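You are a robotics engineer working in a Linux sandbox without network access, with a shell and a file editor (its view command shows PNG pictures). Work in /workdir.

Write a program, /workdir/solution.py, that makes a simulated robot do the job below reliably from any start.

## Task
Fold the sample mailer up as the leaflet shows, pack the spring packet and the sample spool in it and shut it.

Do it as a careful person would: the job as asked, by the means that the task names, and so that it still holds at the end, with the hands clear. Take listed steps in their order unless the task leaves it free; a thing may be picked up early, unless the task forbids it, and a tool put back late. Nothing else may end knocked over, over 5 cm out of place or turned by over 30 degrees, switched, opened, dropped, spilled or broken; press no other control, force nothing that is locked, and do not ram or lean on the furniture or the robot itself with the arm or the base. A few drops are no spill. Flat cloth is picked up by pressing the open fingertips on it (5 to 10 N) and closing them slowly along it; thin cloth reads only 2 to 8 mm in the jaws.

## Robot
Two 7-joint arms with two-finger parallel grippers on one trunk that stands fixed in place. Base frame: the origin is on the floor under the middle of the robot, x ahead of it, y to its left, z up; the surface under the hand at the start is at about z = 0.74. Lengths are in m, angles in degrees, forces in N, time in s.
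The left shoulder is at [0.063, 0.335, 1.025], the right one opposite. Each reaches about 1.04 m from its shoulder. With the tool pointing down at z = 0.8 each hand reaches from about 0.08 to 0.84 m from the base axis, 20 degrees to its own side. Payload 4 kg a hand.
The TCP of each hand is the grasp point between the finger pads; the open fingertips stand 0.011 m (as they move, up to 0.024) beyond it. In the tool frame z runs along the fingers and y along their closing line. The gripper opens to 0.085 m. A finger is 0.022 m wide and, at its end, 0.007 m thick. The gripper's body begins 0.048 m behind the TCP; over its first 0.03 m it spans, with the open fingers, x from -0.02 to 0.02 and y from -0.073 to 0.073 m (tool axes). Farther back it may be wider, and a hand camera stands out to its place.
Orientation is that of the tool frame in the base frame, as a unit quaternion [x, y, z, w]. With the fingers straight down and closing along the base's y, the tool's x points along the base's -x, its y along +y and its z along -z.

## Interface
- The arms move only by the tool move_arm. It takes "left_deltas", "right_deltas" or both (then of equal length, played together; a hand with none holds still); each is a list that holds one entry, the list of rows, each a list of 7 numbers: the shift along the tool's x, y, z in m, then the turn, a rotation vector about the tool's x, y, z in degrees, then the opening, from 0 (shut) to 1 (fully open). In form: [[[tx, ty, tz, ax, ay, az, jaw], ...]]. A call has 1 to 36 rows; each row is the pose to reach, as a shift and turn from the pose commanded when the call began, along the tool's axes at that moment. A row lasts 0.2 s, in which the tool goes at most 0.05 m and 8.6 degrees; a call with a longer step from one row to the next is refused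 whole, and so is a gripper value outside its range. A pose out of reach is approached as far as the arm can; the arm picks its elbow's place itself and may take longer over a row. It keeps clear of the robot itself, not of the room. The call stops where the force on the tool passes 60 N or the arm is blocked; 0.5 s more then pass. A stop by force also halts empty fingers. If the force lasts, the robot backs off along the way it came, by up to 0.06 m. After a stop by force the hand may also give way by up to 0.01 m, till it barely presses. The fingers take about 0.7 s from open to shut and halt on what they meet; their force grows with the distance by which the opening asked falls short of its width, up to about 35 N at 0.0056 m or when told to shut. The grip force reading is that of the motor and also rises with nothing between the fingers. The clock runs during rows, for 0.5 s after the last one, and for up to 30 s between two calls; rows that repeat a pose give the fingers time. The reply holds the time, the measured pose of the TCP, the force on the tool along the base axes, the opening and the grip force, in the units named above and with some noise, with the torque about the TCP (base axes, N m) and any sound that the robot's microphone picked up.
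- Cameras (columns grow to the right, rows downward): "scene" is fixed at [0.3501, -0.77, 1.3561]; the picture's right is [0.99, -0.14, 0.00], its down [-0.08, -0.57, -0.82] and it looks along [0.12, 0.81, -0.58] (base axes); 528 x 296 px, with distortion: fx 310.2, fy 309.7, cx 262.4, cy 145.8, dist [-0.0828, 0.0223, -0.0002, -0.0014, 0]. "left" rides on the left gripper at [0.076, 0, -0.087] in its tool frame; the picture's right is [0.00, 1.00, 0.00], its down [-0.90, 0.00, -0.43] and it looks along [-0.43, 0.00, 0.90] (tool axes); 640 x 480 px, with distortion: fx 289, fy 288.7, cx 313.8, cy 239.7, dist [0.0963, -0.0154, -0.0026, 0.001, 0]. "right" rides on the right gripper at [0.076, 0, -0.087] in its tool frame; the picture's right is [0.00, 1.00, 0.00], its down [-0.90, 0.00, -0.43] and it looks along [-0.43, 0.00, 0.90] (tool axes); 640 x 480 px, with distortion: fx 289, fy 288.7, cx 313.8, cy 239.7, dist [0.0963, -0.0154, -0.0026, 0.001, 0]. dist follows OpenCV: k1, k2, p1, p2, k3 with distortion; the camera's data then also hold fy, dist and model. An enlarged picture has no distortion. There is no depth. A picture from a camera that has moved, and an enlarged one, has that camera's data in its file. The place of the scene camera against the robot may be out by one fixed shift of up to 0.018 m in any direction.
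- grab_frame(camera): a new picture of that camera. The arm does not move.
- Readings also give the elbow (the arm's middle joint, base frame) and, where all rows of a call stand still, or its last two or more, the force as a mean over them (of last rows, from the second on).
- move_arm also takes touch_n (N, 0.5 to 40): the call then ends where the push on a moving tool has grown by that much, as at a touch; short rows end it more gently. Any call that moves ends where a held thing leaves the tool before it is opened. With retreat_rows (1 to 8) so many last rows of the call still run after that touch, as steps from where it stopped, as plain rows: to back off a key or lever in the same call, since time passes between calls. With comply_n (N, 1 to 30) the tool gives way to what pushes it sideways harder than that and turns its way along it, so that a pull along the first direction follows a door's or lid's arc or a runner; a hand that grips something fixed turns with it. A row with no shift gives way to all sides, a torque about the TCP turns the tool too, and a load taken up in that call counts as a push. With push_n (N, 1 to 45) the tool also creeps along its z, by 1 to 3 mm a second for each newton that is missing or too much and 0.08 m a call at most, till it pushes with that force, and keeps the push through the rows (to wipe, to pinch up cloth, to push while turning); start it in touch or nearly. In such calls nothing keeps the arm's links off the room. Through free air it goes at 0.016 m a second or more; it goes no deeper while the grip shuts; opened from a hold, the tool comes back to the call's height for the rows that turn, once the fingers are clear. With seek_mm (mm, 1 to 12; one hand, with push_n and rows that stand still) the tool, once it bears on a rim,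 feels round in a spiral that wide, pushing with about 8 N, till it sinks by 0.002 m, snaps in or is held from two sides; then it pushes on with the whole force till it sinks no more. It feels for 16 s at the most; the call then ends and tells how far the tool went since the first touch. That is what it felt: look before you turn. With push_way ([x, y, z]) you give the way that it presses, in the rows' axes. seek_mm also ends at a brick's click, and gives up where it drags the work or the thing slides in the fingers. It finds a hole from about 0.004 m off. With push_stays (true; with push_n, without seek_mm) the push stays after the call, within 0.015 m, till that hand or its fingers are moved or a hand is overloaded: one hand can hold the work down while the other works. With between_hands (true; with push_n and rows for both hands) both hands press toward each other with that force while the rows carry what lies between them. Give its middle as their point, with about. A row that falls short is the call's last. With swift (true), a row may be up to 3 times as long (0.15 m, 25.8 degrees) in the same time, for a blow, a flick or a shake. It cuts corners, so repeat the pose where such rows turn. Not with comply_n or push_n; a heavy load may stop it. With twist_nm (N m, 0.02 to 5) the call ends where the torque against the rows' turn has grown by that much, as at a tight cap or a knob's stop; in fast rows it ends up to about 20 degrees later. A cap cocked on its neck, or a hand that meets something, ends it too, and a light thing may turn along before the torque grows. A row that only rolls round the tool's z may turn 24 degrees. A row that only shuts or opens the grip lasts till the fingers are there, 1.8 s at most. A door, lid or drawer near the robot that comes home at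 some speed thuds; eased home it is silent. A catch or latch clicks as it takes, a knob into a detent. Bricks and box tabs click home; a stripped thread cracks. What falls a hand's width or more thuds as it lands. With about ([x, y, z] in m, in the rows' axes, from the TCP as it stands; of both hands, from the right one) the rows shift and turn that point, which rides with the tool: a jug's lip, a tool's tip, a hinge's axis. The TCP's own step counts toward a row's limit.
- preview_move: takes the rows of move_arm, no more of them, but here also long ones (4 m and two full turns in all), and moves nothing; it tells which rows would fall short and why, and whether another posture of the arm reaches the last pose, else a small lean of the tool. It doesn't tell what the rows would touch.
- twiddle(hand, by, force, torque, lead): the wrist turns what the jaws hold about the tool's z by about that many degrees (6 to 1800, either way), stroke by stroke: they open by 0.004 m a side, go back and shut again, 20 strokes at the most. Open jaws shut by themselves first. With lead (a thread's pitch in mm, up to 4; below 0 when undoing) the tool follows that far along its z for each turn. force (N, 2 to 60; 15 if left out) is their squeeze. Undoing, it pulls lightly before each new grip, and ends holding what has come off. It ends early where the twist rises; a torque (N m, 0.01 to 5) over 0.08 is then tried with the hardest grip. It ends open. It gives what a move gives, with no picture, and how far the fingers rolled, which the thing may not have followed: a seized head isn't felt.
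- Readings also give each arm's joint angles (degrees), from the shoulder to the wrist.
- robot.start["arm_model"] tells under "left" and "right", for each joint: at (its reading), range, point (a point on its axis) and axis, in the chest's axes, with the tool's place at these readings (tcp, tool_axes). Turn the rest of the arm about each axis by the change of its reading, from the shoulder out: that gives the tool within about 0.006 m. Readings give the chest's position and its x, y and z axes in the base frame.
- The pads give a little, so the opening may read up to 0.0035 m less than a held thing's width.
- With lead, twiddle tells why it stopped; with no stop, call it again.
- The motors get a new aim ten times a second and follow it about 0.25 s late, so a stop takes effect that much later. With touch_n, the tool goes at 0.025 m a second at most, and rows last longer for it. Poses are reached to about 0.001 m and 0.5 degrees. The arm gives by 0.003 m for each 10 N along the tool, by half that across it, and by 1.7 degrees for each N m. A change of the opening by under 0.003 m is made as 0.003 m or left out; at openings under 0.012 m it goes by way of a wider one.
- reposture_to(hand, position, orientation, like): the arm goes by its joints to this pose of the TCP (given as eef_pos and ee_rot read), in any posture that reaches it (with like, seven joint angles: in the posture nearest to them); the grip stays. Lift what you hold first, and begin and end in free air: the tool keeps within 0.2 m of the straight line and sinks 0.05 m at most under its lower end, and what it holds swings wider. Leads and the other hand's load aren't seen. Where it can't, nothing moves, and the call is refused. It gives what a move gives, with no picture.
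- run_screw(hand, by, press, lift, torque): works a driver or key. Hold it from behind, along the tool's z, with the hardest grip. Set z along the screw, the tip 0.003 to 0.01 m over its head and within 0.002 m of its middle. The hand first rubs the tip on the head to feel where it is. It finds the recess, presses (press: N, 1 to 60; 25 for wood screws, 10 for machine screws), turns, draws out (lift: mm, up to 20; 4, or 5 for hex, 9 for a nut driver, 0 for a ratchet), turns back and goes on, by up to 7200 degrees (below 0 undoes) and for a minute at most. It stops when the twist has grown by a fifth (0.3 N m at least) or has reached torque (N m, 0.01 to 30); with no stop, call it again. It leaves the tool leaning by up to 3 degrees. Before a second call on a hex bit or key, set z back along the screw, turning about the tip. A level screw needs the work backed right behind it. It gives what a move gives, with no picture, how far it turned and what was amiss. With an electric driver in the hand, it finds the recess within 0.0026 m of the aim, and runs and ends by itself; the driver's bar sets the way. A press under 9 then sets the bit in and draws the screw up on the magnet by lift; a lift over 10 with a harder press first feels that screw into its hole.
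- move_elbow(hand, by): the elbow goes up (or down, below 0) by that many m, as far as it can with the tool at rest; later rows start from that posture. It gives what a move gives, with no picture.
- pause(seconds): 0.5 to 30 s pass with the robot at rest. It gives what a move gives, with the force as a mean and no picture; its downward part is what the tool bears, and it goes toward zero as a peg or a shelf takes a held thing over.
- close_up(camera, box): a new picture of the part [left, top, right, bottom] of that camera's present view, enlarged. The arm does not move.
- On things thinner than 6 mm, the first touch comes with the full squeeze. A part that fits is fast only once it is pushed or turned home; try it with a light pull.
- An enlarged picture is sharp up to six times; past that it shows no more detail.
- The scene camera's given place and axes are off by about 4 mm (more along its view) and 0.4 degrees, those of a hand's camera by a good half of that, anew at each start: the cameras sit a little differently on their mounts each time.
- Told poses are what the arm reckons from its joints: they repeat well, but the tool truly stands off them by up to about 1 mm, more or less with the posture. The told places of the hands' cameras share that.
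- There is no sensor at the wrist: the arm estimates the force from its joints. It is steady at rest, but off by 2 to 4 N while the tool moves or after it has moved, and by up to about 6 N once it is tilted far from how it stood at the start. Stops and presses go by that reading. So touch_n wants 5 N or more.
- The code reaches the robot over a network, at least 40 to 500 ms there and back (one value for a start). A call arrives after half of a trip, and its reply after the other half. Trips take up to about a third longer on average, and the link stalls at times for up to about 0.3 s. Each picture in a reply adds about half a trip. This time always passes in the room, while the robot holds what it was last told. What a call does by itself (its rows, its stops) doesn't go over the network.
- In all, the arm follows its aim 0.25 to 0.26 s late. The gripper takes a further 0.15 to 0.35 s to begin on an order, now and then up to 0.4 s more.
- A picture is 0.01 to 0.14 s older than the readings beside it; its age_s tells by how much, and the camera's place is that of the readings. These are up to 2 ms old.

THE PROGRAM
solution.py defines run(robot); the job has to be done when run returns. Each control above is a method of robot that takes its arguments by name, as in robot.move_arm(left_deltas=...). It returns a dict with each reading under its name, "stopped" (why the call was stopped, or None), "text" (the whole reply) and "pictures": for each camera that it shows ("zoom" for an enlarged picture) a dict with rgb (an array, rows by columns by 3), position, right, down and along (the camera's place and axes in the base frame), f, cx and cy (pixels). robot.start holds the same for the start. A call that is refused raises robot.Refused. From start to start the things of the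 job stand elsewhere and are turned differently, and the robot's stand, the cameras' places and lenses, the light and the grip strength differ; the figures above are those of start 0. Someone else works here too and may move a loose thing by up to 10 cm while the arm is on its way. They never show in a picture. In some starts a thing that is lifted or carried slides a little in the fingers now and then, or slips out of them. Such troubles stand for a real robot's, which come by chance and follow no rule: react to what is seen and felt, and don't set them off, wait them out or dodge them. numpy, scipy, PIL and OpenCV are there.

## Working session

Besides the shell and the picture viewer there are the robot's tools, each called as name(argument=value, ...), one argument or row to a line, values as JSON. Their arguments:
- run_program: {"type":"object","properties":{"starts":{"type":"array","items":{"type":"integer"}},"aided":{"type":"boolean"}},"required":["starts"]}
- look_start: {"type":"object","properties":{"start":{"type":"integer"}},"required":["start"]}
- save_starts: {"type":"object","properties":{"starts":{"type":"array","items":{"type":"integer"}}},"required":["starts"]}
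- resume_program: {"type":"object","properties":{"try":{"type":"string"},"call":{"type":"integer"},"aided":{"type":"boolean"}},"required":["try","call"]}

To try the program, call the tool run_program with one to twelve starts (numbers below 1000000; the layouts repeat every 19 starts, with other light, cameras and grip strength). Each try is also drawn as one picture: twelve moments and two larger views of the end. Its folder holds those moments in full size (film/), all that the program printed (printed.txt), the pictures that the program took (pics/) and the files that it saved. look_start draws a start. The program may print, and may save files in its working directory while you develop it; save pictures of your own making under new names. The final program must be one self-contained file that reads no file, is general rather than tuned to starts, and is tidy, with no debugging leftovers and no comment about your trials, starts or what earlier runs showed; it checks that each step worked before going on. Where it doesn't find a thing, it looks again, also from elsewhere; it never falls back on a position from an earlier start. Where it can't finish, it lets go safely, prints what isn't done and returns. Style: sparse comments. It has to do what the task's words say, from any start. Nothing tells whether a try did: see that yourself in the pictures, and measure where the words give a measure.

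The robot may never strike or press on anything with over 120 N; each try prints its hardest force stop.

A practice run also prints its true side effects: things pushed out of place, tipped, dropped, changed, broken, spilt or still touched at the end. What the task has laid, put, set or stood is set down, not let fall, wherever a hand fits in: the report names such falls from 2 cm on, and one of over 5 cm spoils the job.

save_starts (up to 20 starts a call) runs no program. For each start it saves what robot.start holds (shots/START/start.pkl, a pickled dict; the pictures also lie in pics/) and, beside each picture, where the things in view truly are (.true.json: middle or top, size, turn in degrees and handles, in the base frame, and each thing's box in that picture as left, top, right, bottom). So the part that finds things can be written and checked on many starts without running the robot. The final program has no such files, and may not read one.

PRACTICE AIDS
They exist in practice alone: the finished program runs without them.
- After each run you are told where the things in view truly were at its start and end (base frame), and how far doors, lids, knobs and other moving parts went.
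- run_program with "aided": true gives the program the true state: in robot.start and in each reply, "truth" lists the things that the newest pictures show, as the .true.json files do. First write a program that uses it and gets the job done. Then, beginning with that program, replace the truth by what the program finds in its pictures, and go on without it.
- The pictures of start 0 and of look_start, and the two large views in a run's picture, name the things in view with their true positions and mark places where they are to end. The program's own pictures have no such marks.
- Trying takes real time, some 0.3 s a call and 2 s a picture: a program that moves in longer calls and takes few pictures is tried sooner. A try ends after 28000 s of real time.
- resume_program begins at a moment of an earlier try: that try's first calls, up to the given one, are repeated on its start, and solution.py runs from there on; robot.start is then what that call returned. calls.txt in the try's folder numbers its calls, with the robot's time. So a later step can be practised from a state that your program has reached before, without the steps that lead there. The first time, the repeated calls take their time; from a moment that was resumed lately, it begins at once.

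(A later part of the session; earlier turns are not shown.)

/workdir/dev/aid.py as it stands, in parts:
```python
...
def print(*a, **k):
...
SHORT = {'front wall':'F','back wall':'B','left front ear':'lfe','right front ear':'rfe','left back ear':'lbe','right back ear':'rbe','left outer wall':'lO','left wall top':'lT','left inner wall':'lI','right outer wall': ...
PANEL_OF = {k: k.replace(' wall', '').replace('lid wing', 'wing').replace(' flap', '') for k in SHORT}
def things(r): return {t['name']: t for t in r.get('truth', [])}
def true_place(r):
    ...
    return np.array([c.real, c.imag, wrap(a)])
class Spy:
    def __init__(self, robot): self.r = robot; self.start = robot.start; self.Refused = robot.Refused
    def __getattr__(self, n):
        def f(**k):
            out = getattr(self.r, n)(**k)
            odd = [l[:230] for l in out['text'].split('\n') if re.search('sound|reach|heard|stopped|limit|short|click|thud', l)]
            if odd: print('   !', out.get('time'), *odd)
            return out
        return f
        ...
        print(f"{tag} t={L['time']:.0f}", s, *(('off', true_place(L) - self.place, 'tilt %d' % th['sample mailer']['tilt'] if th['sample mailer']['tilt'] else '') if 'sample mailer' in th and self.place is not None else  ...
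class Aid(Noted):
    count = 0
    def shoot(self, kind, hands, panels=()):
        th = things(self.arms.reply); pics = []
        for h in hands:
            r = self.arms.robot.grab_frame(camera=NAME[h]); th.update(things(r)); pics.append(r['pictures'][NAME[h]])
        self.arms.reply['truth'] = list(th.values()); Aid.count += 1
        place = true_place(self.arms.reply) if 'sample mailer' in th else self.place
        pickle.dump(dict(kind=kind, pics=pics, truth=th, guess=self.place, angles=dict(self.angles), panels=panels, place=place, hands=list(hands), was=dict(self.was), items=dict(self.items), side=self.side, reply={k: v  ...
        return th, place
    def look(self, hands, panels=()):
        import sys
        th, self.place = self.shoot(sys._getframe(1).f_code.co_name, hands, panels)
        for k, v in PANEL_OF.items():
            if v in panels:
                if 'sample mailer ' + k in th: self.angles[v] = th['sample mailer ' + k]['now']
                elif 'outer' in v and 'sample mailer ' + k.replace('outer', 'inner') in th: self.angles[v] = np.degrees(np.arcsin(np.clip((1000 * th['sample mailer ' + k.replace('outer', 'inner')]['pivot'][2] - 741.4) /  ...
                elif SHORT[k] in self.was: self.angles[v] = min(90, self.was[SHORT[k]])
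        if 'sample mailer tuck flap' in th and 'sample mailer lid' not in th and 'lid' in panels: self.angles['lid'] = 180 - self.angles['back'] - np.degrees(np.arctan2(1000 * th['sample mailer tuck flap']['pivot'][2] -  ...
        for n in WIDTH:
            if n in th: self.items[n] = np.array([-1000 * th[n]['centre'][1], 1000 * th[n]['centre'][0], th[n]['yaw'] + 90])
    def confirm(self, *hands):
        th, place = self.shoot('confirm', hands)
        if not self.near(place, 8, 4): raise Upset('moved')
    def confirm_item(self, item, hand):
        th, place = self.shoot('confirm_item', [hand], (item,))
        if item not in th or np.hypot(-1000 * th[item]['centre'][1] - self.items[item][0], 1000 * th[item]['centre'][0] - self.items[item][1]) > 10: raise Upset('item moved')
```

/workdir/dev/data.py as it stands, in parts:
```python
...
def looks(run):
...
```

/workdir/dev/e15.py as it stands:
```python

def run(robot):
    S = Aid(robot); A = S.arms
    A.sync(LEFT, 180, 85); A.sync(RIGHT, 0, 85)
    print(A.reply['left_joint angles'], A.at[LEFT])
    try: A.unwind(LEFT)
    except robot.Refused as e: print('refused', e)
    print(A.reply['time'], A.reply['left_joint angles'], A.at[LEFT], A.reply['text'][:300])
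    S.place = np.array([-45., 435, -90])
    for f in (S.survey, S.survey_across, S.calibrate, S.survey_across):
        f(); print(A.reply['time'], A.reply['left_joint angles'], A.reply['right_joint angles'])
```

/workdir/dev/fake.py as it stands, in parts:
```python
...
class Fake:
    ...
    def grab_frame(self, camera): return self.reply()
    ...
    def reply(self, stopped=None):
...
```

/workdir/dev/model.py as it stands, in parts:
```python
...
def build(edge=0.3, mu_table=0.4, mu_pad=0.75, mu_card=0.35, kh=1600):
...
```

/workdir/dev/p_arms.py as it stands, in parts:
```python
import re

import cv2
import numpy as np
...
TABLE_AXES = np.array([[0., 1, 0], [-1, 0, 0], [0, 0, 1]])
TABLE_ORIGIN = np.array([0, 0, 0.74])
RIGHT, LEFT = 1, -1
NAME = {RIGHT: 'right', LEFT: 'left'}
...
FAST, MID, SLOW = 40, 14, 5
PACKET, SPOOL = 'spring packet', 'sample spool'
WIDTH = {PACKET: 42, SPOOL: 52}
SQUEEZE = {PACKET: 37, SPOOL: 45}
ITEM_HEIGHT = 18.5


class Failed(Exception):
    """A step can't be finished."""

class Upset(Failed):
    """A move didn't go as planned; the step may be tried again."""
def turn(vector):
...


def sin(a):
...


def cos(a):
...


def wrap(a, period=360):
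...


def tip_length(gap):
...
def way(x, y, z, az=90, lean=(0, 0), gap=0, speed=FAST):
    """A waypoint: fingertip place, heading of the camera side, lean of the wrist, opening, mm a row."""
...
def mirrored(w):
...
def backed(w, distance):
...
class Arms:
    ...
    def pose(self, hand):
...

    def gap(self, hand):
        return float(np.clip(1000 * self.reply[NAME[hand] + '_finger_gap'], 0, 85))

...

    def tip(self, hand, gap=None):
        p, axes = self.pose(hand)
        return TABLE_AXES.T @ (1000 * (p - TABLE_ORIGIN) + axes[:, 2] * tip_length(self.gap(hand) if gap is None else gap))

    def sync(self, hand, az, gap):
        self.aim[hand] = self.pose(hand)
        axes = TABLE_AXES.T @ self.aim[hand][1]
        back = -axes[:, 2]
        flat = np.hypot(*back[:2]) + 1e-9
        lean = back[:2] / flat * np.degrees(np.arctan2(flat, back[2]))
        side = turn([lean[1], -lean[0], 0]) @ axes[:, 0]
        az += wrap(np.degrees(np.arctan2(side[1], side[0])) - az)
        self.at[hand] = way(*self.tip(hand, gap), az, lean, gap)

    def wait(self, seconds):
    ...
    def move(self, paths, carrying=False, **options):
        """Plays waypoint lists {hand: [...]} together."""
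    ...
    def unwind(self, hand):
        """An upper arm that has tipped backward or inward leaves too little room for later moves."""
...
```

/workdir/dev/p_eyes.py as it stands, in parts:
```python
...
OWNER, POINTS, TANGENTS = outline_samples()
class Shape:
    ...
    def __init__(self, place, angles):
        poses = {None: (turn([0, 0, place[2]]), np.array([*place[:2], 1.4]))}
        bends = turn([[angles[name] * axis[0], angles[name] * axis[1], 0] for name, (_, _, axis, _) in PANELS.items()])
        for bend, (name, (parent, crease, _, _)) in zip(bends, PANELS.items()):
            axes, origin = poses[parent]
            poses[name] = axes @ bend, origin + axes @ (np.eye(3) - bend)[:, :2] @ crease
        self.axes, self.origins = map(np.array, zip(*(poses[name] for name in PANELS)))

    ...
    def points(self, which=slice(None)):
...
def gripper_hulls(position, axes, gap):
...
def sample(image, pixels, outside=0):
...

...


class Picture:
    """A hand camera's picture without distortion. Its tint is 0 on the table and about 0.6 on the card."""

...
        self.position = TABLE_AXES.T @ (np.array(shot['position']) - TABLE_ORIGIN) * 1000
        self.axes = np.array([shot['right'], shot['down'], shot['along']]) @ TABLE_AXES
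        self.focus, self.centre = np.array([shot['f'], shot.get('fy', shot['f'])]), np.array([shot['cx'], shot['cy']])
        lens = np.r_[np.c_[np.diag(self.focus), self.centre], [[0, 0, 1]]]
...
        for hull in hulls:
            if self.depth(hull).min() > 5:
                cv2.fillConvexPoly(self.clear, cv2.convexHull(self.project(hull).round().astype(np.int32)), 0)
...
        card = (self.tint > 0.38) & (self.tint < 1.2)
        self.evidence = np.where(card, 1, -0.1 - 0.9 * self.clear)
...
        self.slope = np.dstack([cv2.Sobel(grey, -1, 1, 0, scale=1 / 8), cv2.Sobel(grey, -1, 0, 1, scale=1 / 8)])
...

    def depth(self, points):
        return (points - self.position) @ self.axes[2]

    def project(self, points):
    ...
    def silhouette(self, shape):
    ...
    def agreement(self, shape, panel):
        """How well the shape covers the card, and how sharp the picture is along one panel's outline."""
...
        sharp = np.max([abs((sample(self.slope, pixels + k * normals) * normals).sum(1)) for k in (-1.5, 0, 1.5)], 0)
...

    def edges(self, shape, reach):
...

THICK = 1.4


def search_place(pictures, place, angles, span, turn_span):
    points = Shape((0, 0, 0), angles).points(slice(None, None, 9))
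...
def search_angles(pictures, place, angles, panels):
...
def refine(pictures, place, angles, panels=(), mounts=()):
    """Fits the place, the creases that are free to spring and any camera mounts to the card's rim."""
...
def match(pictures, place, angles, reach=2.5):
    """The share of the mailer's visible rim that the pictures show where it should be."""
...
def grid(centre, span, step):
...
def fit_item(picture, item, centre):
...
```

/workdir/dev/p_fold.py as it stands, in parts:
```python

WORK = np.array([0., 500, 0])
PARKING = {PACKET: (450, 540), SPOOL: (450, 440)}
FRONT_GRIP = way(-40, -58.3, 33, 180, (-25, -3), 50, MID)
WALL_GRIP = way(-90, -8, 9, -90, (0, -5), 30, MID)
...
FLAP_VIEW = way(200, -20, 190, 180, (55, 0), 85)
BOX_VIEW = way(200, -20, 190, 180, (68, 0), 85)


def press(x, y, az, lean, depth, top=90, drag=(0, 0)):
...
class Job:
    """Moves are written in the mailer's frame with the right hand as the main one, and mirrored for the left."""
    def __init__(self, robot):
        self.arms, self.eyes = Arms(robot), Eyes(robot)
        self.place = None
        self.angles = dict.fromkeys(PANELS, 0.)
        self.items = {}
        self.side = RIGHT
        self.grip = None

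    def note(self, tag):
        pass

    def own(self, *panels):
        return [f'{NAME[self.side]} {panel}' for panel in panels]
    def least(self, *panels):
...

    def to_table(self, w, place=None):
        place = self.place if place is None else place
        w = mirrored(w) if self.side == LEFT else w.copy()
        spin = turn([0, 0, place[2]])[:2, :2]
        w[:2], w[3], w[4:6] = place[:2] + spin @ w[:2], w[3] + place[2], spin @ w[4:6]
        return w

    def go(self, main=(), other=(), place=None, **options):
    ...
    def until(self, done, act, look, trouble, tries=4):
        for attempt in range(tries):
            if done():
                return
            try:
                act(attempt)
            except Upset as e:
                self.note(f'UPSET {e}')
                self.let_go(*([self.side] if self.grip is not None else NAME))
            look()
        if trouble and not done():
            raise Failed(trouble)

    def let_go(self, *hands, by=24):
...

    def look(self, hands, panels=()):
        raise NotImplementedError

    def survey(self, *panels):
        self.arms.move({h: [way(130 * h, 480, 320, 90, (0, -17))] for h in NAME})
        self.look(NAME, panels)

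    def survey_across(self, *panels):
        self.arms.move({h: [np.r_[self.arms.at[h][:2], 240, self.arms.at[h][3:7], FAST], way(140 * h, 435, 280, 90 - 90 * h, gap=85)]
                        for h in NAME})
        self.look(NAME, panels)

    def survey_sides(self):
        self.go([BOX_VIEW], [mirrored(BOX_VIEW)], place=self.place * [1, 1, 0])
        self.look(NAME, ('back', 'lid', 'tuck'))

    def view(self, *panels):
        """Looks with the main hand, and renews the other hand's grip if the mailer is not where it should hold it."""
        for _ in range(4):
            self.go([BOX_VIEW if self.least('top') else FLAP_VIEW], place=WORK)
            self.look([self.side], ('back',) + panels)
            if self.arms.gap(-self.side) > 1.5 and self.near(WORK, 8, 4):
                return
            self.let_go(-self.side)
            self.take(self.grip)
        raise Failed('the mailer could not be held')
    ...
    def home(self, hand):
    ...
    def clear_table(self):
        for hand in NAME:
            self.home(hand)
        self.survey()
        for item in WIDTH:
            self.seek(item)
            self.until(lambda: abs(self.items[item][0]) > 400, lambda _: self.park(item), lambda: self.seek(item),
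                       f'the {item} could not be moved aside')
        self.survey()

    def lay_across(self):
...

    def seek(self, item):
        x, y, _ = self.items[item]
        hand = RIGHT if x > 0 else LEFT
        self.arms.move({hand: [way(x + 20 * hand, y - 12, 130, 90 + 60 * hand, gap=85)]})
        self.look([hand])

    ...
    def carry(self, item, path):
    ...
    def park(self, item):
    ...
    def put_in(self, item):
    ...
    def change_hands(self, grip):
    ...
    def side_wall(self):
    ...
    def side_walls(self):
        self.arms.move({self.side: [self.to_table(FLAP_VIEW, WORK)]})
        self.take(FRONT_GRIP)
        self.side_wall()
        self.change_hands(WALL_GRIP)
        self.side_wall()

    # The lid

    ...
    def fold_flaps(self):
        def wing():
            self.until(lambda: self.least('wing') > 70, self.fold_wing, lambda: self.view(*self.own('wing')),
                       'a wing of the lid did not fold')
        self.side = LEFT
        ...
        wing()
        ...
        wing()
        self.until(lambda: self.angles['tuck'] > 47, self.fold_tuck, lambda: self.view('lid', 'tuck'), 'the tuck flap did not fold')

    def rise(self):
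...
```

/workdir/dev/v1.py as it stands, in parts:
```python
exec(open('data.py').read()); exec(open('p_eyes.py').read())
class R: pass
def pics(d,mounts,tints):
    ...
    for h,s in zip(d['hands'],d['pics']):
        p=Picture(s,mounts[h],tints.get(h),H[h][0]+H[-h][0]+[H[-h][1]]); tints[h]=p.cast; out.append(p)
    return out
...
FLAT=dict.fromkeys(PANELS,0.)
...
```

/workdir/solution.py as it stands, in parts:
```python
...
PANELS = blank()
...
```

```bash
cd /workdir/dev; python3 - <<'E'
s=open('p_eyes.py').read()
a=s.index('    def __init__(self, shot'); b=s.index('    def depth(')
s=s[:a]+'''    def __init__(self, shot, mount, cast, hulls):
        self.mount = mount
        self.position = TABLE_AXES.T @ (np.array(shot['position']) - TABLE_ORIGIN) * 1000
        self.axes = np.array([shot['right'], shot['down'], shot['along']]) @ TABLE_AXES
        self.focus, self.centre = np.array([shot['f'], shot.get('fy', shot['f'])]), np.array([shot['cx'], shot['cy']])
        lens = np.r_[np.c_[np.diag(self.focus), self.centre], [[0, 0, 1]]]
        size = shot['rgb'].shape[:2]
        maps = cv2.initUndistortRectifyMap(lens, np.array(shot.get('dist', np.zeros(5))), None, lens, size[::-1], cv2.CV_32FC1)
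        rgb = cv2.GaussianBlur(cv2.remap(np.float32(shot['rgb']), *maps, cv2.INTER_LINEAR, borderMode=cv2.BORDER_REPLICATE), (0, 0), 0.6)
        self.clear = np.float32(cv2.remap(np.ones(size, np.float32), *maps, cv2.INTER_LINEAR) > 0.99)
        for hull in hulls:
            if self.depth(hull).min() > 5:
                cv2.fillConvexPoly(self.clear, cv2.convexHull(self.project(hull).round().astype(np.int32)), 0)
        self.log = log = np.log(rgb + 4)
        self.cast = table_colour(log[self.clear > 0]) if cast is None else cast
        red, green, blue = cv2.split(log - self.cast)
        self.tint = np.where(rgb[..., 0] > 245, np.maximum(red - blue, 1.6 * (green - blue)), red - blue)
        card = (self.tint > 0.38) & (self.tint < 1.2)
        self.evidence = np.where(card, 1, -0.1 - 0.9 * self.clear)
        self.remoteness = np.minimum(cv2.distanceTransform(np.uint8(~card), cv2.DIST_L2, 3) / 20, 0.3 + 0.7 * self.clear)
        grey = log.mean(2)
        self.slope = np.dstack([cv2.Sobel(grey, -1, 1, 0, scale=1 / 8), cv2.Sobel(grey, -1, 0, 1, scale=1 / 8)])
        bright = (grey > cv2.blur(grey, (61, 61)) - 0.3) & (self.tint > 0)
        self.colour = {PACKET: np.clip(15 * (red - 2 * green + blue), 0, 7) * bright * self.clear,
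                       SPOOL: 2 * self.clear * (self.tint < -0.4)}
        self.contrast = {PACKET: (green + blue) / 2, SPOOL: -self.tint}

'''+s[b:]
s=s.replace('''class Picture:''','''def table_colour(colours):
    """The table fills most of a picture from above, and is less red than the card."""
    order = np.argsort(colours[:, 0] - colours[:, 2])
    return np.median(colours[order[len(order) // 10:4 * len(order) // 10]], 0)


class Picture:''')
s=s.replace('''        pixels, normals, length = self.normals(shape, OWNER == list(PANELS).index(panel))
        sharp = np.max([abs((sample(self.slope, pixels + k * normals) * normals).sum(1)) for k in (-1.5, 0, 1.5)], 0)
        return self.evidence[self.silhouette(shape) > 0].sum() + 250 * (np.minimum(sharp, 0.1) - 0.03) @ length
''','''        number = list(PANELS).index(panel)
        pixels, normals, length = self.normals(shape, OWNER == number)
        sharp = np.max([abs((sample(self.slope, pixels + k * normals) * normals).sum(1)) for k in (-1.5, 0, 1.5)], 0)
        sight = shape.points(OWNER == number).mean(0) - self.position
        # Seen edge on, the outline runs along one line twice.
        weight = np.clip(0.3 + abs(shape.axes[number, :, 2] @ sight) / np.linalg.norm(sight), 0.5, 1)
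        return self.evidence[self.silhouette(shape) > 0].sum() + 250 * weight * (np.minimum(sharp, 0.1) - 0.03) @ length
''')
s=s.replace("return np.median(colours[order[len(order) // 10:4 * len(order) // 10]], 0)","table = colours[order[len(order) // 10:4 * len(order) // 10]]\n    return np.median(table - table.mean(1, keepdims=True), 0)")
open('p_eyes.py','w').write(s)
s=open('v1.py').read()
s=s.replace("p=Picture(s,h,mounts[h],tints.get(h),H[h][0]+H[-h][0]+[H[-h][1]]); tints[h]=p.table_tint","p=Picture(s,mounts[h],tints.get(h),H[h][0]+H[-h][0]+[H[-h][1]]); tints[h]=p.cast")
open('v1.py','w').write(s)
E
sed -i 's/colour.max() > 0.15/colour.max() > 0.4/' p_eyes.py
(python3 v6.py | grep -v 'missed.*sides' | cut -c1-200) & (time python3 v5.py all 3.6 > /tmp/v5.txt); wait; cat /tmp/v5.txt | cut -c1-190
```

```text
missed 042_33:6 confirm_item sample spool [-240.  569.   19.] True
('survey', 'spring packet') 20 min [0.41, 1.28, 0.71, 0.0, 0.48] mean [0.94, 1.57, 3.11, 0.65, 0.64] max [1.0, 2.37, 6.58, 4.0, 0.74]
('survey', 'sample spool') 20 min [0.83, 1.45, 1.0, 0.0, 0.06] mean [0.95, 1.66, 4.05, 0.0, 0.08] max [0.99, 1.79, 7.07, 0.0, 0.09]
('seek', 'spring packet') 28 min [0.95, 1.17, 0.0, 0.0, 0.07] mean [0.99, 1.42, 1.92, 0.32, 0.13] max [1.0, 2.13, 2.92, 1.0, 0.26]
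('seek', 'sample spool') 33 min [0.96, 1.55, 0.5, 0.0, 0.01] mean [0.98, 1.6, 2.71, 0.0, 0.01] max [0.99, 1.66, 6.08, 0.0, 0.01]
('confirm_item', 'spring packet') 10 min [0.53, 0.87, 1.41, 0.0, 0.07] mean [0.85, 0.94, 3.63, 0.7, 0.17] max [0.99, 1.21, 7.11, 3.0, 0.34]
('confirm_item', 'sample spool') 12 min [0.6, 1.57, 1.58, 0.0, 0.01] mean [0.9, 1.61, 4.01, 0.0, 0.01] max [0.99, 1.67, 7.43, 0.0, 0.02]
('survey_sides', 'spring packet') 10 min [0.99, 1.23, 1.41, 0.0, 0.13] mean [1.0, 1.42, 7.17, 0.7, 0.2] max [1.0, 1.65, 13.46, 2.0, 0.29]
('survey_sides', 'sample spool') 5 min [0.97, 1.4, 3.64, 0.0, 0.01] mean [0.99, 1.56, 6.72, 0.0, 0.01] max [1.0, 1.64, 14.08, 0.0, 0.02]
false ('survey', 'spring packet') 20 [(0.65, 0.78, '042_33:1', [-259.0, 156.0, 2.0]), (0.45, 0.77, '042_33:10', [-266.0, 162.0, 14.0]), (0.42, 1.04, '042_22:6', [108.0, 167.0, 95.0])]
false ('seek', 'spring packet') 9 [(0.26, 1.23, '042_26:2', [144.0, 178.0, 128.0]), (0.25, 1.13, '042_33:2', [316.0, 170.0, 90.0]), (0.23, 0.45, '042_29:2', [315.0, 457.0, 175.0])]
false ('survey_sides', 'spring packet') 8 [(0.65, 0.66, '042_23:36', [-39.0, 491.0, 69.0]), (0.48, 0.56, '042_19:40', [-37.0, 516.0, 93.0]), (0.47, 0.42, '042_29:36', [-30.0, 491.0, 84.0])]
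false ('confirm_item', 'sample spool') 1 [(0.19, 0.87, '042_22:32', [-513.0, 418.0, 0.0])]
false ('confirm_item', 'spring packet') 5 [(0.23, 0.54, '042_23:30', [548.0, 358.0, 118.0]), (0.2, 1.21, '042_26:3', [287.0, 208.0, 173.0]), (0.17, 0.67, '042_23:3', [449.0, 414.0, 80.0])]
false ('survey', 'sample spool') 1 [(0.44, 0.52, '042_26:1', [-230.0, 588.0, 0.0])]
041_17:28 survey_insid [-0.3  0.1 -0. ] m 0.91 B=89/89? L=1/0 K=72/37 tilt 0 0.6s
041_17:30 put_in [ 0.6  0.4 -0.3] m 0.94 K=72/37 tilt 0 0.1s
041_17:31 survey_insid [-0.2 -0.  -0. ] m 0.92 B=88/89? L=2/0 K=75/37 tilt 0 0.6s
041_17:33 put_in [-1.   1.5 -0.4] m 0.95 K=75/37 tilt 0 0.0s
041_17:34 survey_insid [-0.2 -0.  -0. ] m 0.91 B=88/89? L=2/0 K=75/37 tilt 0 0.6s
041_2:28 survey_insid [ 0.5  0.9 -0.1] m 0.82 B=88/89? L=3/0 K=69/38 tilt 0 0.5s
041_2:30 put_in [1.7 0.3 0.2] m 0.95 K=69/38 tilt 0 0.0s
041_2:31 survey_insid [ 0.6  1.  -0.1] m 0.81 B=88/89? L=3/0 K=69/38 tilt 0 0.4s
041_2:33 survey_insid [ 0.5  1.  -0. ] m 0.88 F=93/89? B=88/89? L=3/0 K=72/38 tilt 0 0.4s
041_2:35 put_in [-1.   0.2 -0.2] m 0.90 F=93/89 K=72/38 tilt 0 0.0s
041_2:36 survey_insid [ 0.5  0.7 -0.1] m 0.81 F=93/89? B=88/89? L=3/0 K=72/38 tilt 0 0.4s
041_2:38 survey_insid [ 0.6  1.  -0.1] m 0.85 F=94/89? B=88/89? L=3/0 K=72/38 tilt 0 0.5s
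041_2:40 put_in [-1.1  0.3 -0.2] m 0.92 F=95/89 K=72/38 tilt 0 0.0s
041_2:41 survey_insid [ 0.3  1.  -0.1] m 0.82 F=96/89? B=88/89? L=3/0 K=72/38 tilt 0 0.6s
041_2:44 view [-0.2  0.9 -0.4] m 0.82 B=89/89 L=0/-1 K=27/38 tilt 0 0.3s
041_2:45 view [-1.3  0.6 -0.3] m 0.85 B=89/89 rW=104/101 K=28/38 tilt 0 0.2s
041_5:27 survey_insid [ 0.   1.3 -0.1] m 0.78 B=88/89? L=4/0? K=72/39 tilt 0 0.6s
041_5:29 put_in [2.2 1.2 0.3] m 0.88 K=72/39 tilt 0 0.1s
041_5:30 survey_insid [-0.   1.5 -0. ] m 0.78 B=87/89? L=4/0? K=72/39 tilt 0 0.5s
041_5:32 put_in [-1.1  0.8 -0.3] m 0.92 K=72/39 tilt 0 0.1s
041_5:33 survey_insid [ 0.3  1.5 -0.1] m 0.79 F=92/89? B=88/89? L=4/0? K=72/39 tilt 0 0.6s
041_5:34 view [2.7 2.  0.4] m 0.62 B=89/89 L=2/0 K=36/39 tilt 0 0.3s
041_5:35 view [2.  1.4 0.7] m 0.68 B=89/89 lW=99/94 K=36/39 tilt 0 0.2s
041_5:39 look [ 2.4  0.9 -0.5] m 0.80 L=53/1? lW=98/94 K=63/46 tilt 0 0.4s
041_9:22 view [-2.1  0.7  0.1] m 0.66 B=90/88 tilt 2 0.2s
041_9:28 survey_insid [-0.3  0.4  0.3] m 0.91 B=88/89? L=2/-0? K=81/38 tilt 0 0.5s
041_9:30 put_in [ 0.4 -0.7  0.1] m 0.89 L=3/-0 K=81/38 tilt 0 0.0s
041_9:31 survey_insid [-0.1  0.6  0.3] m 0.90 B=88/89? L=1/-0 K=72/38 tilt 0 0.5s
041_9:33 put_in [-0.7  0.2  0.1] m 0.90 K=72/38 tilt 0 0.0s
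041_9:34 survey_insid [-0.2  0.3  0.3] m 0.92 B=88/89? L=2/-0? K=72/38 tilt 0 0.5s
041_9:37 view [-0.7  0.7 -0.5] m 0.83 B=88/89 L=1/-1 K=27/38 tilt 0 0.3s
041_9:38 view [-0.2  0.4  0.1] m 0.83 B=89/89 lW=106/101 rW=104/101 K=28/38 tilt 0 0.2s
survey_across 31 mean [0.18, -0.1, -0.03, 0.93] std [0.76, 0.48, 0.18, 0.03] min m 0.87
view 134 mean [0.37, 0.79, -0.04, 0.83] std [1.43, 0.95, 0.45, 0.06] min m 0.62
survey_inside 15 mean [0.13, 0.75, 0.01, 0.85] std [0.33, 0.5, 0.15, 0.05] min m 0.78
put_in 19 mean [0.25, 0.53, -0.05, 0.87] std [1.24, 0.86, 0.39, 0.06] min m 0.77
look 4 mean [1.7, 0.75, 0.05, 0.92] std [0.55, 0.5, 0.4, 0.07] min m 0.80
survey_sides 20 mean [0.74, 0.04, 0.06, 0.82] std [1.15, 0.71, 0.22, 0.06] min m 0.74
real	2m4.328s
user	2m2.693s
sys	0m1.033s
```

```bash
cd /workdir/dev; grep -nE 'picked|lowered|UPSET|left the tool|thud' ../runs/041_start2/log.txt | cut -c1-260 | tail -22; python3 - <<'E'
exec(open('data.py').read())
for d in looks('041_2')[27:41]: print(d['id'],d['kind'],d['true_items'][SPOOL])
E
```

```text
1:picked t=22  off [0. 0. 0.]  FL -1 1 0 FR 0 0 -1 g 85.0 41.1
2:picked t=34  off [-0.  -0.1 -0. ]  FL 0 2 0 FR -1 -1 0 g 51.1 82.9
23:   ! 270.3 heard: click, click stopped in row 12 (left hand): the held thing left the tool; the commanded pose is now the measured one
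47:picked t=417 F=89 off [-0.  -0.1 -0.1]  FL 1 0 1 FR 0 1 0 g 85.0 41.4
48:lowered t=426  off [-0.1 -0.1  0.1]  FL 1 0 1 FR -2 1 0 g 85.0 41.4
50:picked t=439  off [-0.1 -0.1  0.1]  FL 0 0 2 FR -2 0 1 g 51.4 85.0
51:   ! 441.9 stopped in row 5 (left hand): the held thing left the tool; the commanded pose is now the measured one
52:UPSET stopped in row 5 (left hand): the held thing left the tool; the commanded pose is now the measured one t=442  off [-0.2 -0.2  0.1]  FL 0 1 1 FR -2 0 1 g 47.7 85.0
54:picked t=457  off [-0.1 -0.1  0.1]  FL 0 0 4 FR -2 -2 1 g 51.1 85.0
55:UPSET nothing between the fingers t=466  off [0. 0. 0.]  FL 0 0 2 FR -2 -2 1 g 48.5 85.0
57:picked t=480  off [-0.1 -0.1  0.1]  FL 1 1 -1 FR -1 -1 2 g 51.4 85.0
58:   ! 483.9 stopped in row 10 (left hand): the held thing left the tool; the commanded pose is now the measured one
59:UPSET stopped in row 10 (left hand): the held thing left the tool; the commanded pose is now the measured one t=484  off [-0.3 -0.3  0.1]  FL 1 1 2 FR -1 -1 2 g 48.5 85.0
61:picked t=497  off [-0.2 -0.2  0. ]  FL 1 -1 1 FR -1 0 2 g 51.1 85.0
62:lowered t=507  off [-0.  -0.1 -0.1]  FL -1 0 0 FR -1 0 2 g 51.1 85.0
70:   ! 591.6 stopped in row 6 (right hand): the held thing left the tool; the commanded pose is now the measured one
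041_2:28 survey_inside [-450.  440.   58.]
041_2:29 seek [-450.  440.   58.]
041_2:30 put_in [-450.  440.   58.]
041_2:31 survey_inside [-450.  440.   58.]
041_2:32 seek [-450.  440.   58.]
041_2:33 survey_inside [-426.  447.   35.]
041_2:34 seek [-426.  447.   35.]
041_2:35 put_in [-432.  413.   37.]
041_2:36 survey_inside [-432.  413.   37.]
041_2:37 seek [-432.  413.   37.]
041_2:38 survey_inside [-357.  444.   -4.]
041_2:39 seek [-357.  444.   -4.]
041_2:40 put_in [-18. 486. 238.]
041_2:41 survey_inside [-30. 504. 237.]
```

```bash
cd /workdir/dev; cp p_fold.py p_fold_v5.py; python3 ed.py p_eyes.py <<'E'
def find_item(pictures, item, centre, span, least=0.72):
    """The item's place and heading, from a patch of its colour that has its outline too, or None."""
    points = grid(centre, span, 3)
    fits = [(least, None)]
    for picture in pictures:
        colour = cv2.GaussianBlur(sample(picture.colour[item], picture.project(points)), (0, 0), 3.5)
        colour[points[..., 1] < TRUNK_DEPTH] = 0
        for _ in range(4):
            peak = points.reshape(-1, 3)[colour.argmax()]
            if colour.max() > 0.8 * least:
                score, place = fit_item(picture, item, peak)
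                fits.append((score * min(1, colour.max() / 0.8), place))
            colour[np.linalg.norm(points - peak, axis=2) < 45] = 0
    return max(fits, key=lambda fit: fit[0])[1]


def find_mailer(pictures, place, angles, panels):
    """The match, place and angles of the mailer: near the given place, else wherever it has got to."""
    def fit(guess):
        found = guess, angles
        for _ in range(2):
            found = refine(pictures, found[0], search_angles(pictures, *found, panels), panels)
        return match(pictures, *found), *found
    if place is None:
        return fit(search_place(pictures, WORK, angles, 260, 180))
    near = fit(place)
    if near[0] > 0.55:
        return near
    far = fit(search_place(pictures, place, angles, 140, 40))
    return far if far[0] > near[0] + 0.1 else near


class Eyes:
    def __init__(self, arms):
        self.arms = arms
        self.mounts = {hand: np.zeros(7) for hand in NAME}
        self.casts = {}

    def pictures(self, hands):
        arms, pictures = self.arms, []
        arms.wait(0.6)
        for hand in hands:
            (fingers, _), (others, body) = (gripper_hulls(*arms.table_pose(h), arms.gap(h)) for h in (hand, -hand))
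            shot = arms.robot.grab_frame(camera=NAME[hand])['pictures'][NAME[hand]]
            pictures.append(Picture(shot, self.mounts[hand], self.casts.get(hand), fingers + others + [body]))
            self.casts[hand] = pictures[-1].cast
        return pictures
E
python3 - <<'E'
s=open('p_eyes.py').read()
s=s.replace("\n\nTHICK = 1.4\n","").replace("THICK *","CARD / 2 *").replace("np.array([*place[:2], 1.4])","np.array([*place[:2], CARD / 2])")
open('p_eyes.py','w').write(s)
s=open('p_arms.py').read()
s=s.replace("ITEM_HEIGHT = 18.5\n","ITEM_HEIGHT = 18.5\nCARD = 2.8\nTRUNK_DEPTH = 220\nWORK = np.array([0., 500, 0])\n")
s=s.replace('''    def gap(self, hand):''','''    def table_pose(self, hand):
        position, axes = self.pose(hand)
        return TABLE_AXES.T @ (position - TABLE_ORIGIN) * 1000, TABLE_AXES.T @ axes

    def gap(self, hand):''')
a=s.index('    def tip(self'); b=s.index('    def sync(')
s=s[:a]+s[b:]
s=s.replace("        axes = TABLE_AXES.T @ self.aim[hand][1]\n","        position, axes = self.table_pose(hand)\n").replace("way(*self.tip(hand, gap), az, lean, gap)","way(*(position + axes[:, 2] * tip_length(gap)), az, lean, gap)")
open('p_arms.py','w').write(s)

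s=open('p_fold.py').read()
s=s.replace("WORK = np.array([0., 500, 0])\n","")
s=s.replace("BOX_VIEW = way(200, -20, 190, 180, (68, 0), 85)\n","BOX_VIEW = way(200, -20, 190, 180, (68, 0), 85)\nSHUT_VIEW = way(190, 0, 80, 90, (60, 0), 85)\n")
s=s.replace('''        self.arms, self.eyes = Arms(robot), Eyes(robot)
''','''        self.arms = Arms(robot)
        self.eyes = Eyes(self.arms)
''').replace("        self.items = {}\n","        self.items = dict.fromkeys(WIDTH)\n        self.doubted = np.zeros(3)\n")
a=s.index('    def look(self'); b=s.index('    def survey_across')
s=s[:a]+'''    def look(self, hands, panels=()):
        panels = [panel for panel in panels if panel != 'back' or self.angles[panel] != 90]
        for attempt in range(3):
            if attempt:
                self.arms.move({hand: [backed(self.arms.at[hand], 45)] for hand in hands})
            quality, place, angles = find_mailer(self.eyes.pictures(hands), self.place, self.angles, panels)
            if quality > 0.5 - 0.08 * attempt:
                self.place, self.angles = place, angles
                return
        raise Failed('the mailer could not be found')

    def doubt(self, place):
        """Calls off a reach for something that seems to have gone, unless it was found there again after the last doubt."""
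        if np.hypot(*(place - self.doubted)[:2]) > 4:
            self.doubted = place
            raise Upset('it has been moved')

    def confirm(self, *hands):
        if match(self.eyes.pictures(hands), self.place, self.angles, 14) < 0.58:
            self.doubt(self.place)

    def survey(self, spread=130):
        self.arms.move({h: [way(spread * h, 480, 320, 90, (0, -17))] for h in NAME})

'''+s[b:]
s=s.replace('''                        for h in NAME})
        self.look(NAME, panels)
''','''                        for h in NAME})
        for hand in NAME:
            self.arms.unwind(hand)
        self.look(NAME, panels)
''')
open('p_fold.py','w').write(s)
E
python3 ed.py p_fold.py <<'E'
    def clear_table(self):
        for hand in NAME:
            self.home(hand)
        for item in WIDTH:
            self.seek(item)
            self.until(lambda: abs(self.items[item][0]) > 400, lambda _: self.park(item), lambda: self.seek(item),
                       f'the {item} could not be moved aside', 6)
        self.survey()
        self.look(NAME)

    def calibrate(self):
        """Three views of the flat mailer tell how the cameras sit on their mounts."""
        mounts = list(self.eyes.mounts.values())
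        for _ in range(2):
            pictures = []
            for w in (FLAP_VIEW, way(130, -70, 140, 90, (0, -10), 85), way(140, -65, 280, 0, gap=85)):
                self.go([w], [mirrored(w)], place=WORK)
                pictures += self.eyes.pictures(NAME)
            self.place, _ = refine(pictures, self.place, self.angles, mounts=mounts)
            if min(match([picture], self.place, self.angles) for picture in pictures) > 0.4:
                return
            for mount in mounts:
                mount[:] = 0
            self.look(NAME)
        raise Failed('the cameras do not agree on the mailer')

    def seek(self, item):
        """Finds the item from above the table, then from close by."""
        for spread in (130, 130, 320, 220, 420):
            if self.items[item] is None:
                self.survey(spread)
                self.items[item] = find_item(self.eyes.pictures(NAME), item, WORK, 640)
            if self.items[item] is not None:
                if self.packed(item):
                    return
                x, y, _ = self.items[item]
                hand, az = self.approach(x)
                hover = way(x - 23 * cos(az), y - 23 * sin(az), 130, az, gap=85)
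                self.arms.move({hand: [backed(hover, max(0, self.arms.at[hand][2] - 150)), hover]})
                self.items[item] = place = find_item(self.eyes.pictures([hand]), item, (x, y), 180)
                if place is not None and np.hypot(place[0] - x, place[1] - y) < 45:
                    return
        raise Failed(f'the {item} could not be found')

    def pick(self, item, lean=0):
        def at(z, gap, speed=MID):
            return way(x, y, z + lean / 5, az, (lean * cos(az), lean * sin(az)), gap, speed)
        x, y, heading = self.items[item]
        self.side, az = self.approach(x, heading if item == PACKET else None)
        self.arms.move({self.side: [at(36, 80, FAST)]})
        place = find_item(self.eyes.pictures([self.side]), item, (x, y), 45, 0.4)
        if place is None or np.hypot(place[0] - x, place[1] - y) > 10:
            self.doubt(self.items[item])
        self.arms.move({self.side: [at(3, 80)] + [at(3, SQUEEZE[item])] * 3})
        self.note('picked')
        self.carry(item, [at(20, SQUEEZE[item])])

    def packed(self, item):
        if not self.least('top') or self.items[item] is None:
            return False
        x, y, _ = turn([0, 0, -self.place[2]]) @ [*(self.items[item][:2] - self.place[:2]), 0]
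        return abs(x) < 75 and abs(y) < 45

    def pack(self):
        def look():
            self.survey_sides()
            place = find_item(self.eyes.pictures(NAME), item, self.place, 80)
            if place is not None:
                self.items[item] = place
        self.let_go(-self.side)
        self.grip = None
        self.survey_sides()
        for item in WIDTH:
            self.until(lambda: self.packed(item), lambda _: self.put_in(item), look, f'the {item} could not be put in', 7)

    def shut(self):
        def look():
            self.survey_sides()
            if self.rise() < 15:
                self.go([SHUT_VIEW], [mirrored(SHUT_VIEW)])
                self.look(NAME, ['lid'])
                self.go([BOX_VIEW], [mirrored(BOX_VIEW)])
        self.until(lambda: self.rise() < 2.5, self.close_lid, look, 'the lid did not stay shut')
E
python3 - <<'E'
s=open('p_fold.py').read()
s=s.replace('''    def seek(self, item):''','''    def approach(self, x, heading=None):
        """The hand for an item and the hand's heading, which keeps the camera off the folded mailer."""
        hand = RIGHT if x > 0 else LEFT
        swing = 170 if self.least('top') and abs(x - self.place[0]) < 290 else 60
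        if heading is None:
            return hand, 90 + swing * hand
        middle = 90 + min(swing, 112) * hand
        return hand, middle + wrap(heading - middle, 180)

    def seek(self, item):''')
s=s.replace('''        self.seek(item)
        self.pick(item, 14)
''','''        self.seek(item)
        if self.packed(item):
            return
        self.pick(item, 14)
''')
s=s.replace('''        self.change_hands(WALL_GRIP)
        self.side_wall()
''','''        self.change_hands(WALL_GRIP)
        self.side_wall()
        self.angles.update(front=90., back=90.)
''')
s=s.replace("self.angles['tuck'] > 47,","self.angles['tuck'] > 44,")
open('p_fold.py','w').write(s)
open('p_run.py','w').write('''

def run(robot):
    job = Job(robot)
    parts = {'folding the mailer up': (job.clear_table, job.lay_across, job.calibrate, job.raise_walls, job.side_walls),
             'packing the spring packet and the sample spool': (job.pack,),
             'shutting the lid': (job.fold_flaps, job.shut)}
    try:
        for part, steps in list(parts.items()):
            for step in steps:
                step()
            del parts[part]
    except (Failed, robot.Refused) as trouble:
        print(f'Not done: {", ".join(parts)} ({trouble}).')
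        with suppress(Failed, robot.Refused):
            job.let_go(*NAME)
''')
s=open('p_arms.py').read()
s=s.replace("import re\n","import re\nfrom contextlib import suppress\n",1)
open('p_arms.py','w').write(s)
E
grep -n "tip(" p_*.py | grep -v "_v[0-9]\|old\|anchor"; cat t8.py | head -40; sed -n 1,40p sim.py; grep -n "^def \|^class " kin.py fake.py
```

```text
exec(open('sim.py').read())
S=Sim('hooked',mu_card=0.6,mu_pad=0.9); S.roll_side(1)
S=Sim('two',mu_card=0.6,mu_pad=0.9); S.pack(); S.note('packed'); S.fold_flaps()
import sys, pickle, time, mujoco
from fake import Fake, LONG
for f in ('p_arms','p_model','p_noeyes','p_fold'): exec(open(f+'.py').read())
np.set_printoptions(precision=1, suppress=True, linewidth=200)
def unit(v): v=np.asarray(v,float); return v/np.linalg.norm(v)
exec(open('kin.py').read())
ST = pickle.load(open('../shots/1/start.pkl','rb'))
KIN = {h: Kin(ST['arm_model'][h], np.array(ST['chest position'])) for h in ('left','right')}
PANEL_OF = {k: v.replace(' wall', '').replace('lid wing', 'wing').replace(' flap', '') for k, v in LONG.items()}
def segdist(a,b,c,d):
    u=np.linspace(0,1,12)[:,None]; return np.linalg.norm((a+(b-a)*u)[:,None]-(c+(d-c)*u)[None],axis=2).min()
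class Sim(Job):
    quiet = False
    def __init__(self, load=None, err=(0,0,0), **kw):
        self.r = r = Fake(**{'box':(0.46,0,-90),**kw}); self.err = np.array(err,float)
        if load: r.load(f'/tmp/{load}.pkl')
        super().__init__(r); self.look(); self.k = 0; self.gapmin = 999
        self.q = {h: np.array(ST[h+'_joint angles'])*[1,1,1,1,1,1,0] for h in KIN}
        if load:
            self.arms.at, self.arms.aim, self.q, self.side, g = pickle.load(open(f'/tmp/{load}.arm','rb'))
            self.grip = next((x for x in (FRONT_GRIP, WALL_GRIP, CORNER_GRIP) if g is not None and x[0] == g[0]), None)
        G = {h:[g for g in range(r.m.ngeom) if r.m.geom(g).name.startswith(h)] for h in KIN}; step = r.step
        def st(*a):
            step(*a)
            if not self.quiet:
                x=r.d.geom_xpos; rb=r.m.geom_rbound
                for i in G['left']:
                    for j in G['right']:
                        if np.linalg.norm(x[i]-x[j])-rb[i]-rb[j] < min(0.05,self.gapmin/1000): self.gapmin=min(self.gapmin,1000*mujoco.mj_geomDistance(r.m,r.d,i,j,0.2,None) or 999)
        r.step = st
    def keep(self, f):
        self.r.save(f'/tmp/{f}.pkl'); pickle.dump((self.arms.at,self.arms.aim,self.q,self.side,self.grip),open(f'/tmp/{f}.arm','wb'))
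    def true_place(self, n='base'):
        b = self.r.d.body(n); return np.array([-b.xpos[1]*1000, b.xpos[0]*1000, wrap(np.degrees(np.arctan2(b.xmat[3], b.xmat[0]))+90)])
    def look(self, *a, **k):
        self.place = self.true_place() + self.err; self.angles.update({PANEL_OF[k]: v * (abs(v) > 12 or 'T' not in k) for k, v in self.r.angles().items()})
        self.items = {PACKET: self.true_place('packet'), SPOOL: self.true_place('spool')}
    def confirm(self, *a): pass
    confirm_item = confirm
    def home(self, hand): self.arms.move({hand: [way(250 * hand, 450, 330, 90, (0, -15), 85)]})
kin.py:1:class Kin:
fake.py:7:def jaw_angle(gap): return np.arcsin(0.037 / 0.0575) - np.arcsin((0.037 - (0.0854 - gap) / 2) / 0.0575)
fake.py:8:class Fake:
```

```bash
cd /workdir/dev; python3 - <<'E'
s=open('p_fold.py').read()
s=s.replace("self.least('top')","self.rolled()")
s=s.replace('''    def to_table(self''','''    def rolled(self):
        return self.least('top') > 20

    def to_table(self''')
open('p_fold.py','w').write(s)
s=open('aid.py').read()
s=s[:s.index('class Aid(')]
s=s.replace("            odd = [","            if n == 'grab_frame': SHOTS.append(out)\n            odd = [").replace("class Spy:","SHOTS = []\nclass Spy:")
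s+='''class Watch(Noted):
    count = 0
    def __init__(self, robot):
        import sys
        super().__init__(robot); plain = self.eyes.pictures; self.th = {}
        def pictures(hands):
            SHOTS.clear(); out = plain(hands); f = sys._getframe(1); kind = f.f_code.co_name; panels = f.f_locals.get('panels', ())
            if kind == 'look' and 'panels' in f.f_locals: kind = f.f_back.f_back.f_code.co_name
            th = {}
            for r in SHOTS: th.update(things(r))
            self.th = th; self.arms.reply['truth'] = list(th.values()); Watch.count += 1; self.kind = kind
            pickle.dump(dict(kind=kind, pics=[r['pictures'][NAME[h]] for r, h in zip(SHOTS, hands)], truth=th, guess=self.place, angles=dict(self.angles), panels=panels,
                             place=true_place(self.arms.reply) if 'sample mailer' in th else self.place, hands=list(hands), items=dict(self.items), side=self.side, mounts={h: m.copy() for h, m in self.eyes.mounts.items()}, casts=dict(self.eyes.casts),
                             at=dict(self.arms.at), reply={k: v for k, v in self.arms.reply.items() if k != 'pictures'}), open('look_%02d.pkl' % Watch.count, 'wb'))
            self.last = out
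            return out
        self.eyes.pictures = pictures
        finder = find_item
        def spy_item(pictures, item, *a):
            out = finder(pictures, item, *a); t = self.th.get(item)
            print(f'ITEM {Watch.count} {self.kind} {item[7:]}', out, *(('err', (out[:2] - [-1000 * t['centre'][1], 1000 * t['centre'][0]])) if t and out is not None else ()))
            return out
        globals()['find_item'] = spy_item
    def look(self, hands, panels=()):
        super().look(hands, panels); th = self.th
        true = {v: th['sample mailer ' + k]['now'] for k, v in PANEL_OF.items() if 'sample mailer ' + k in th}
        print(f"LOOK {Watch.count} {self.kind} t={self.arms.reply['time']:.0f}", self.place, 'm %.2f' % match(self.last, self.place, self.angles), *(('err', self.place - true_place(self.arms.reply)) if 'sample mailer' in th else ()),
              *[f"{SHORT[k]}={self.angles[v]:.0f}" + (f"/{true[v]:.0f}" if v in true else '') for k, v in PANEL_OF.items() if self.angles[v] not in (0, 90) and (v in panels and (abs(self.angles[v]) > 6 or 'ear' not in v) or abs(self.angles[v] - true.get(v, self.angles[v])) > 4)])
'''
open('dbg.py','w').write(s)
E
cat > build.sh <<'E'
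#!/bin/bash
# build.sh [final] : debug build (logs + look pickles) or the tidy final file
cd /workdir/dev
if [ "$1" = final ]; then
  cat p_arms.py p_model.py p_eyes.py p_fold.py p_run.py | python3 -c "
import re,sys
s=sys.stdin.read()
s=s.replace('    def note(self, tag):\n        pass\n\n','')
s=re.sub(r'^ *self\.note\(.*\n','',s,flags=re.M).replace('except Upset as e:','except Upset:')
sys.stdout.write(s)" > ../solution.py
else
  (cat p_arms.py p_model.py p_eyes.py p_fold.py dbg.py; sed 's/= Job(robot)/= Watch(robot)/' ${1:-p_run.py}) > ../solution.py
fi
python3 -m pyflakes ../solution.py 2>/dev/null | head; python3 -c "exec(open('/workdir/solution.py').read())" && wc -l ../solution.py
E
chmod +x build.sh; ./build.sh; df -h /workdir | tail -1; du -sh ../runs
cat > v10.py <<'E'
exec(open('v1.py').read())
L=looks('042_22'); m={h:np.zeros(7) for h in NAME}; t={}
d=L[0]; P=pics(d,m,t); t0=time.time(); print(find_mailer(P,None,FLAT,[])[:2],d['place'],time.time()-t0)
for it in WIDTH: print(find_item(P,it,WORK,640),d['true_items'][it])
d=L[19]; P=pics(d,m,t); t0=time.time(); print(find_mailer(P,d['place']+[70,-50,10],d['true'],['back'])[:2],d['place'],time.time()-t0)
d=L[25]; P=pics(d,m,t); t0=time.time(); print(find_mailer(P,d['place']+[70,-50,10],d['true'],['lid','tuck'])[:2],d['place'],time.time()-t0)
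E
python3 v10.py
```

```text
1114 ../solution.py
/dev/vda        252G  2.5G   79G   4% /
1.1G	../runs
(0.7059679767103348, array([115.4, 474.9,   8.9])) [117.6 477.9   8.8] 0.728114128112793
[453.5 577.5 112. ] [458. 577. 113.]
[-243.5  595.     0. ] [-240.  600.  -41.]
(0.8753993610223643, array([ -3. , 501.6,  -0.4])) [ -0.1 499.8  -0.7] 1.0729689598083496
(0.6838440111420613, array([ -3.1, 500.6,  -0.2])) [  0.7 499.    0. ] 2.1993205547332764
```

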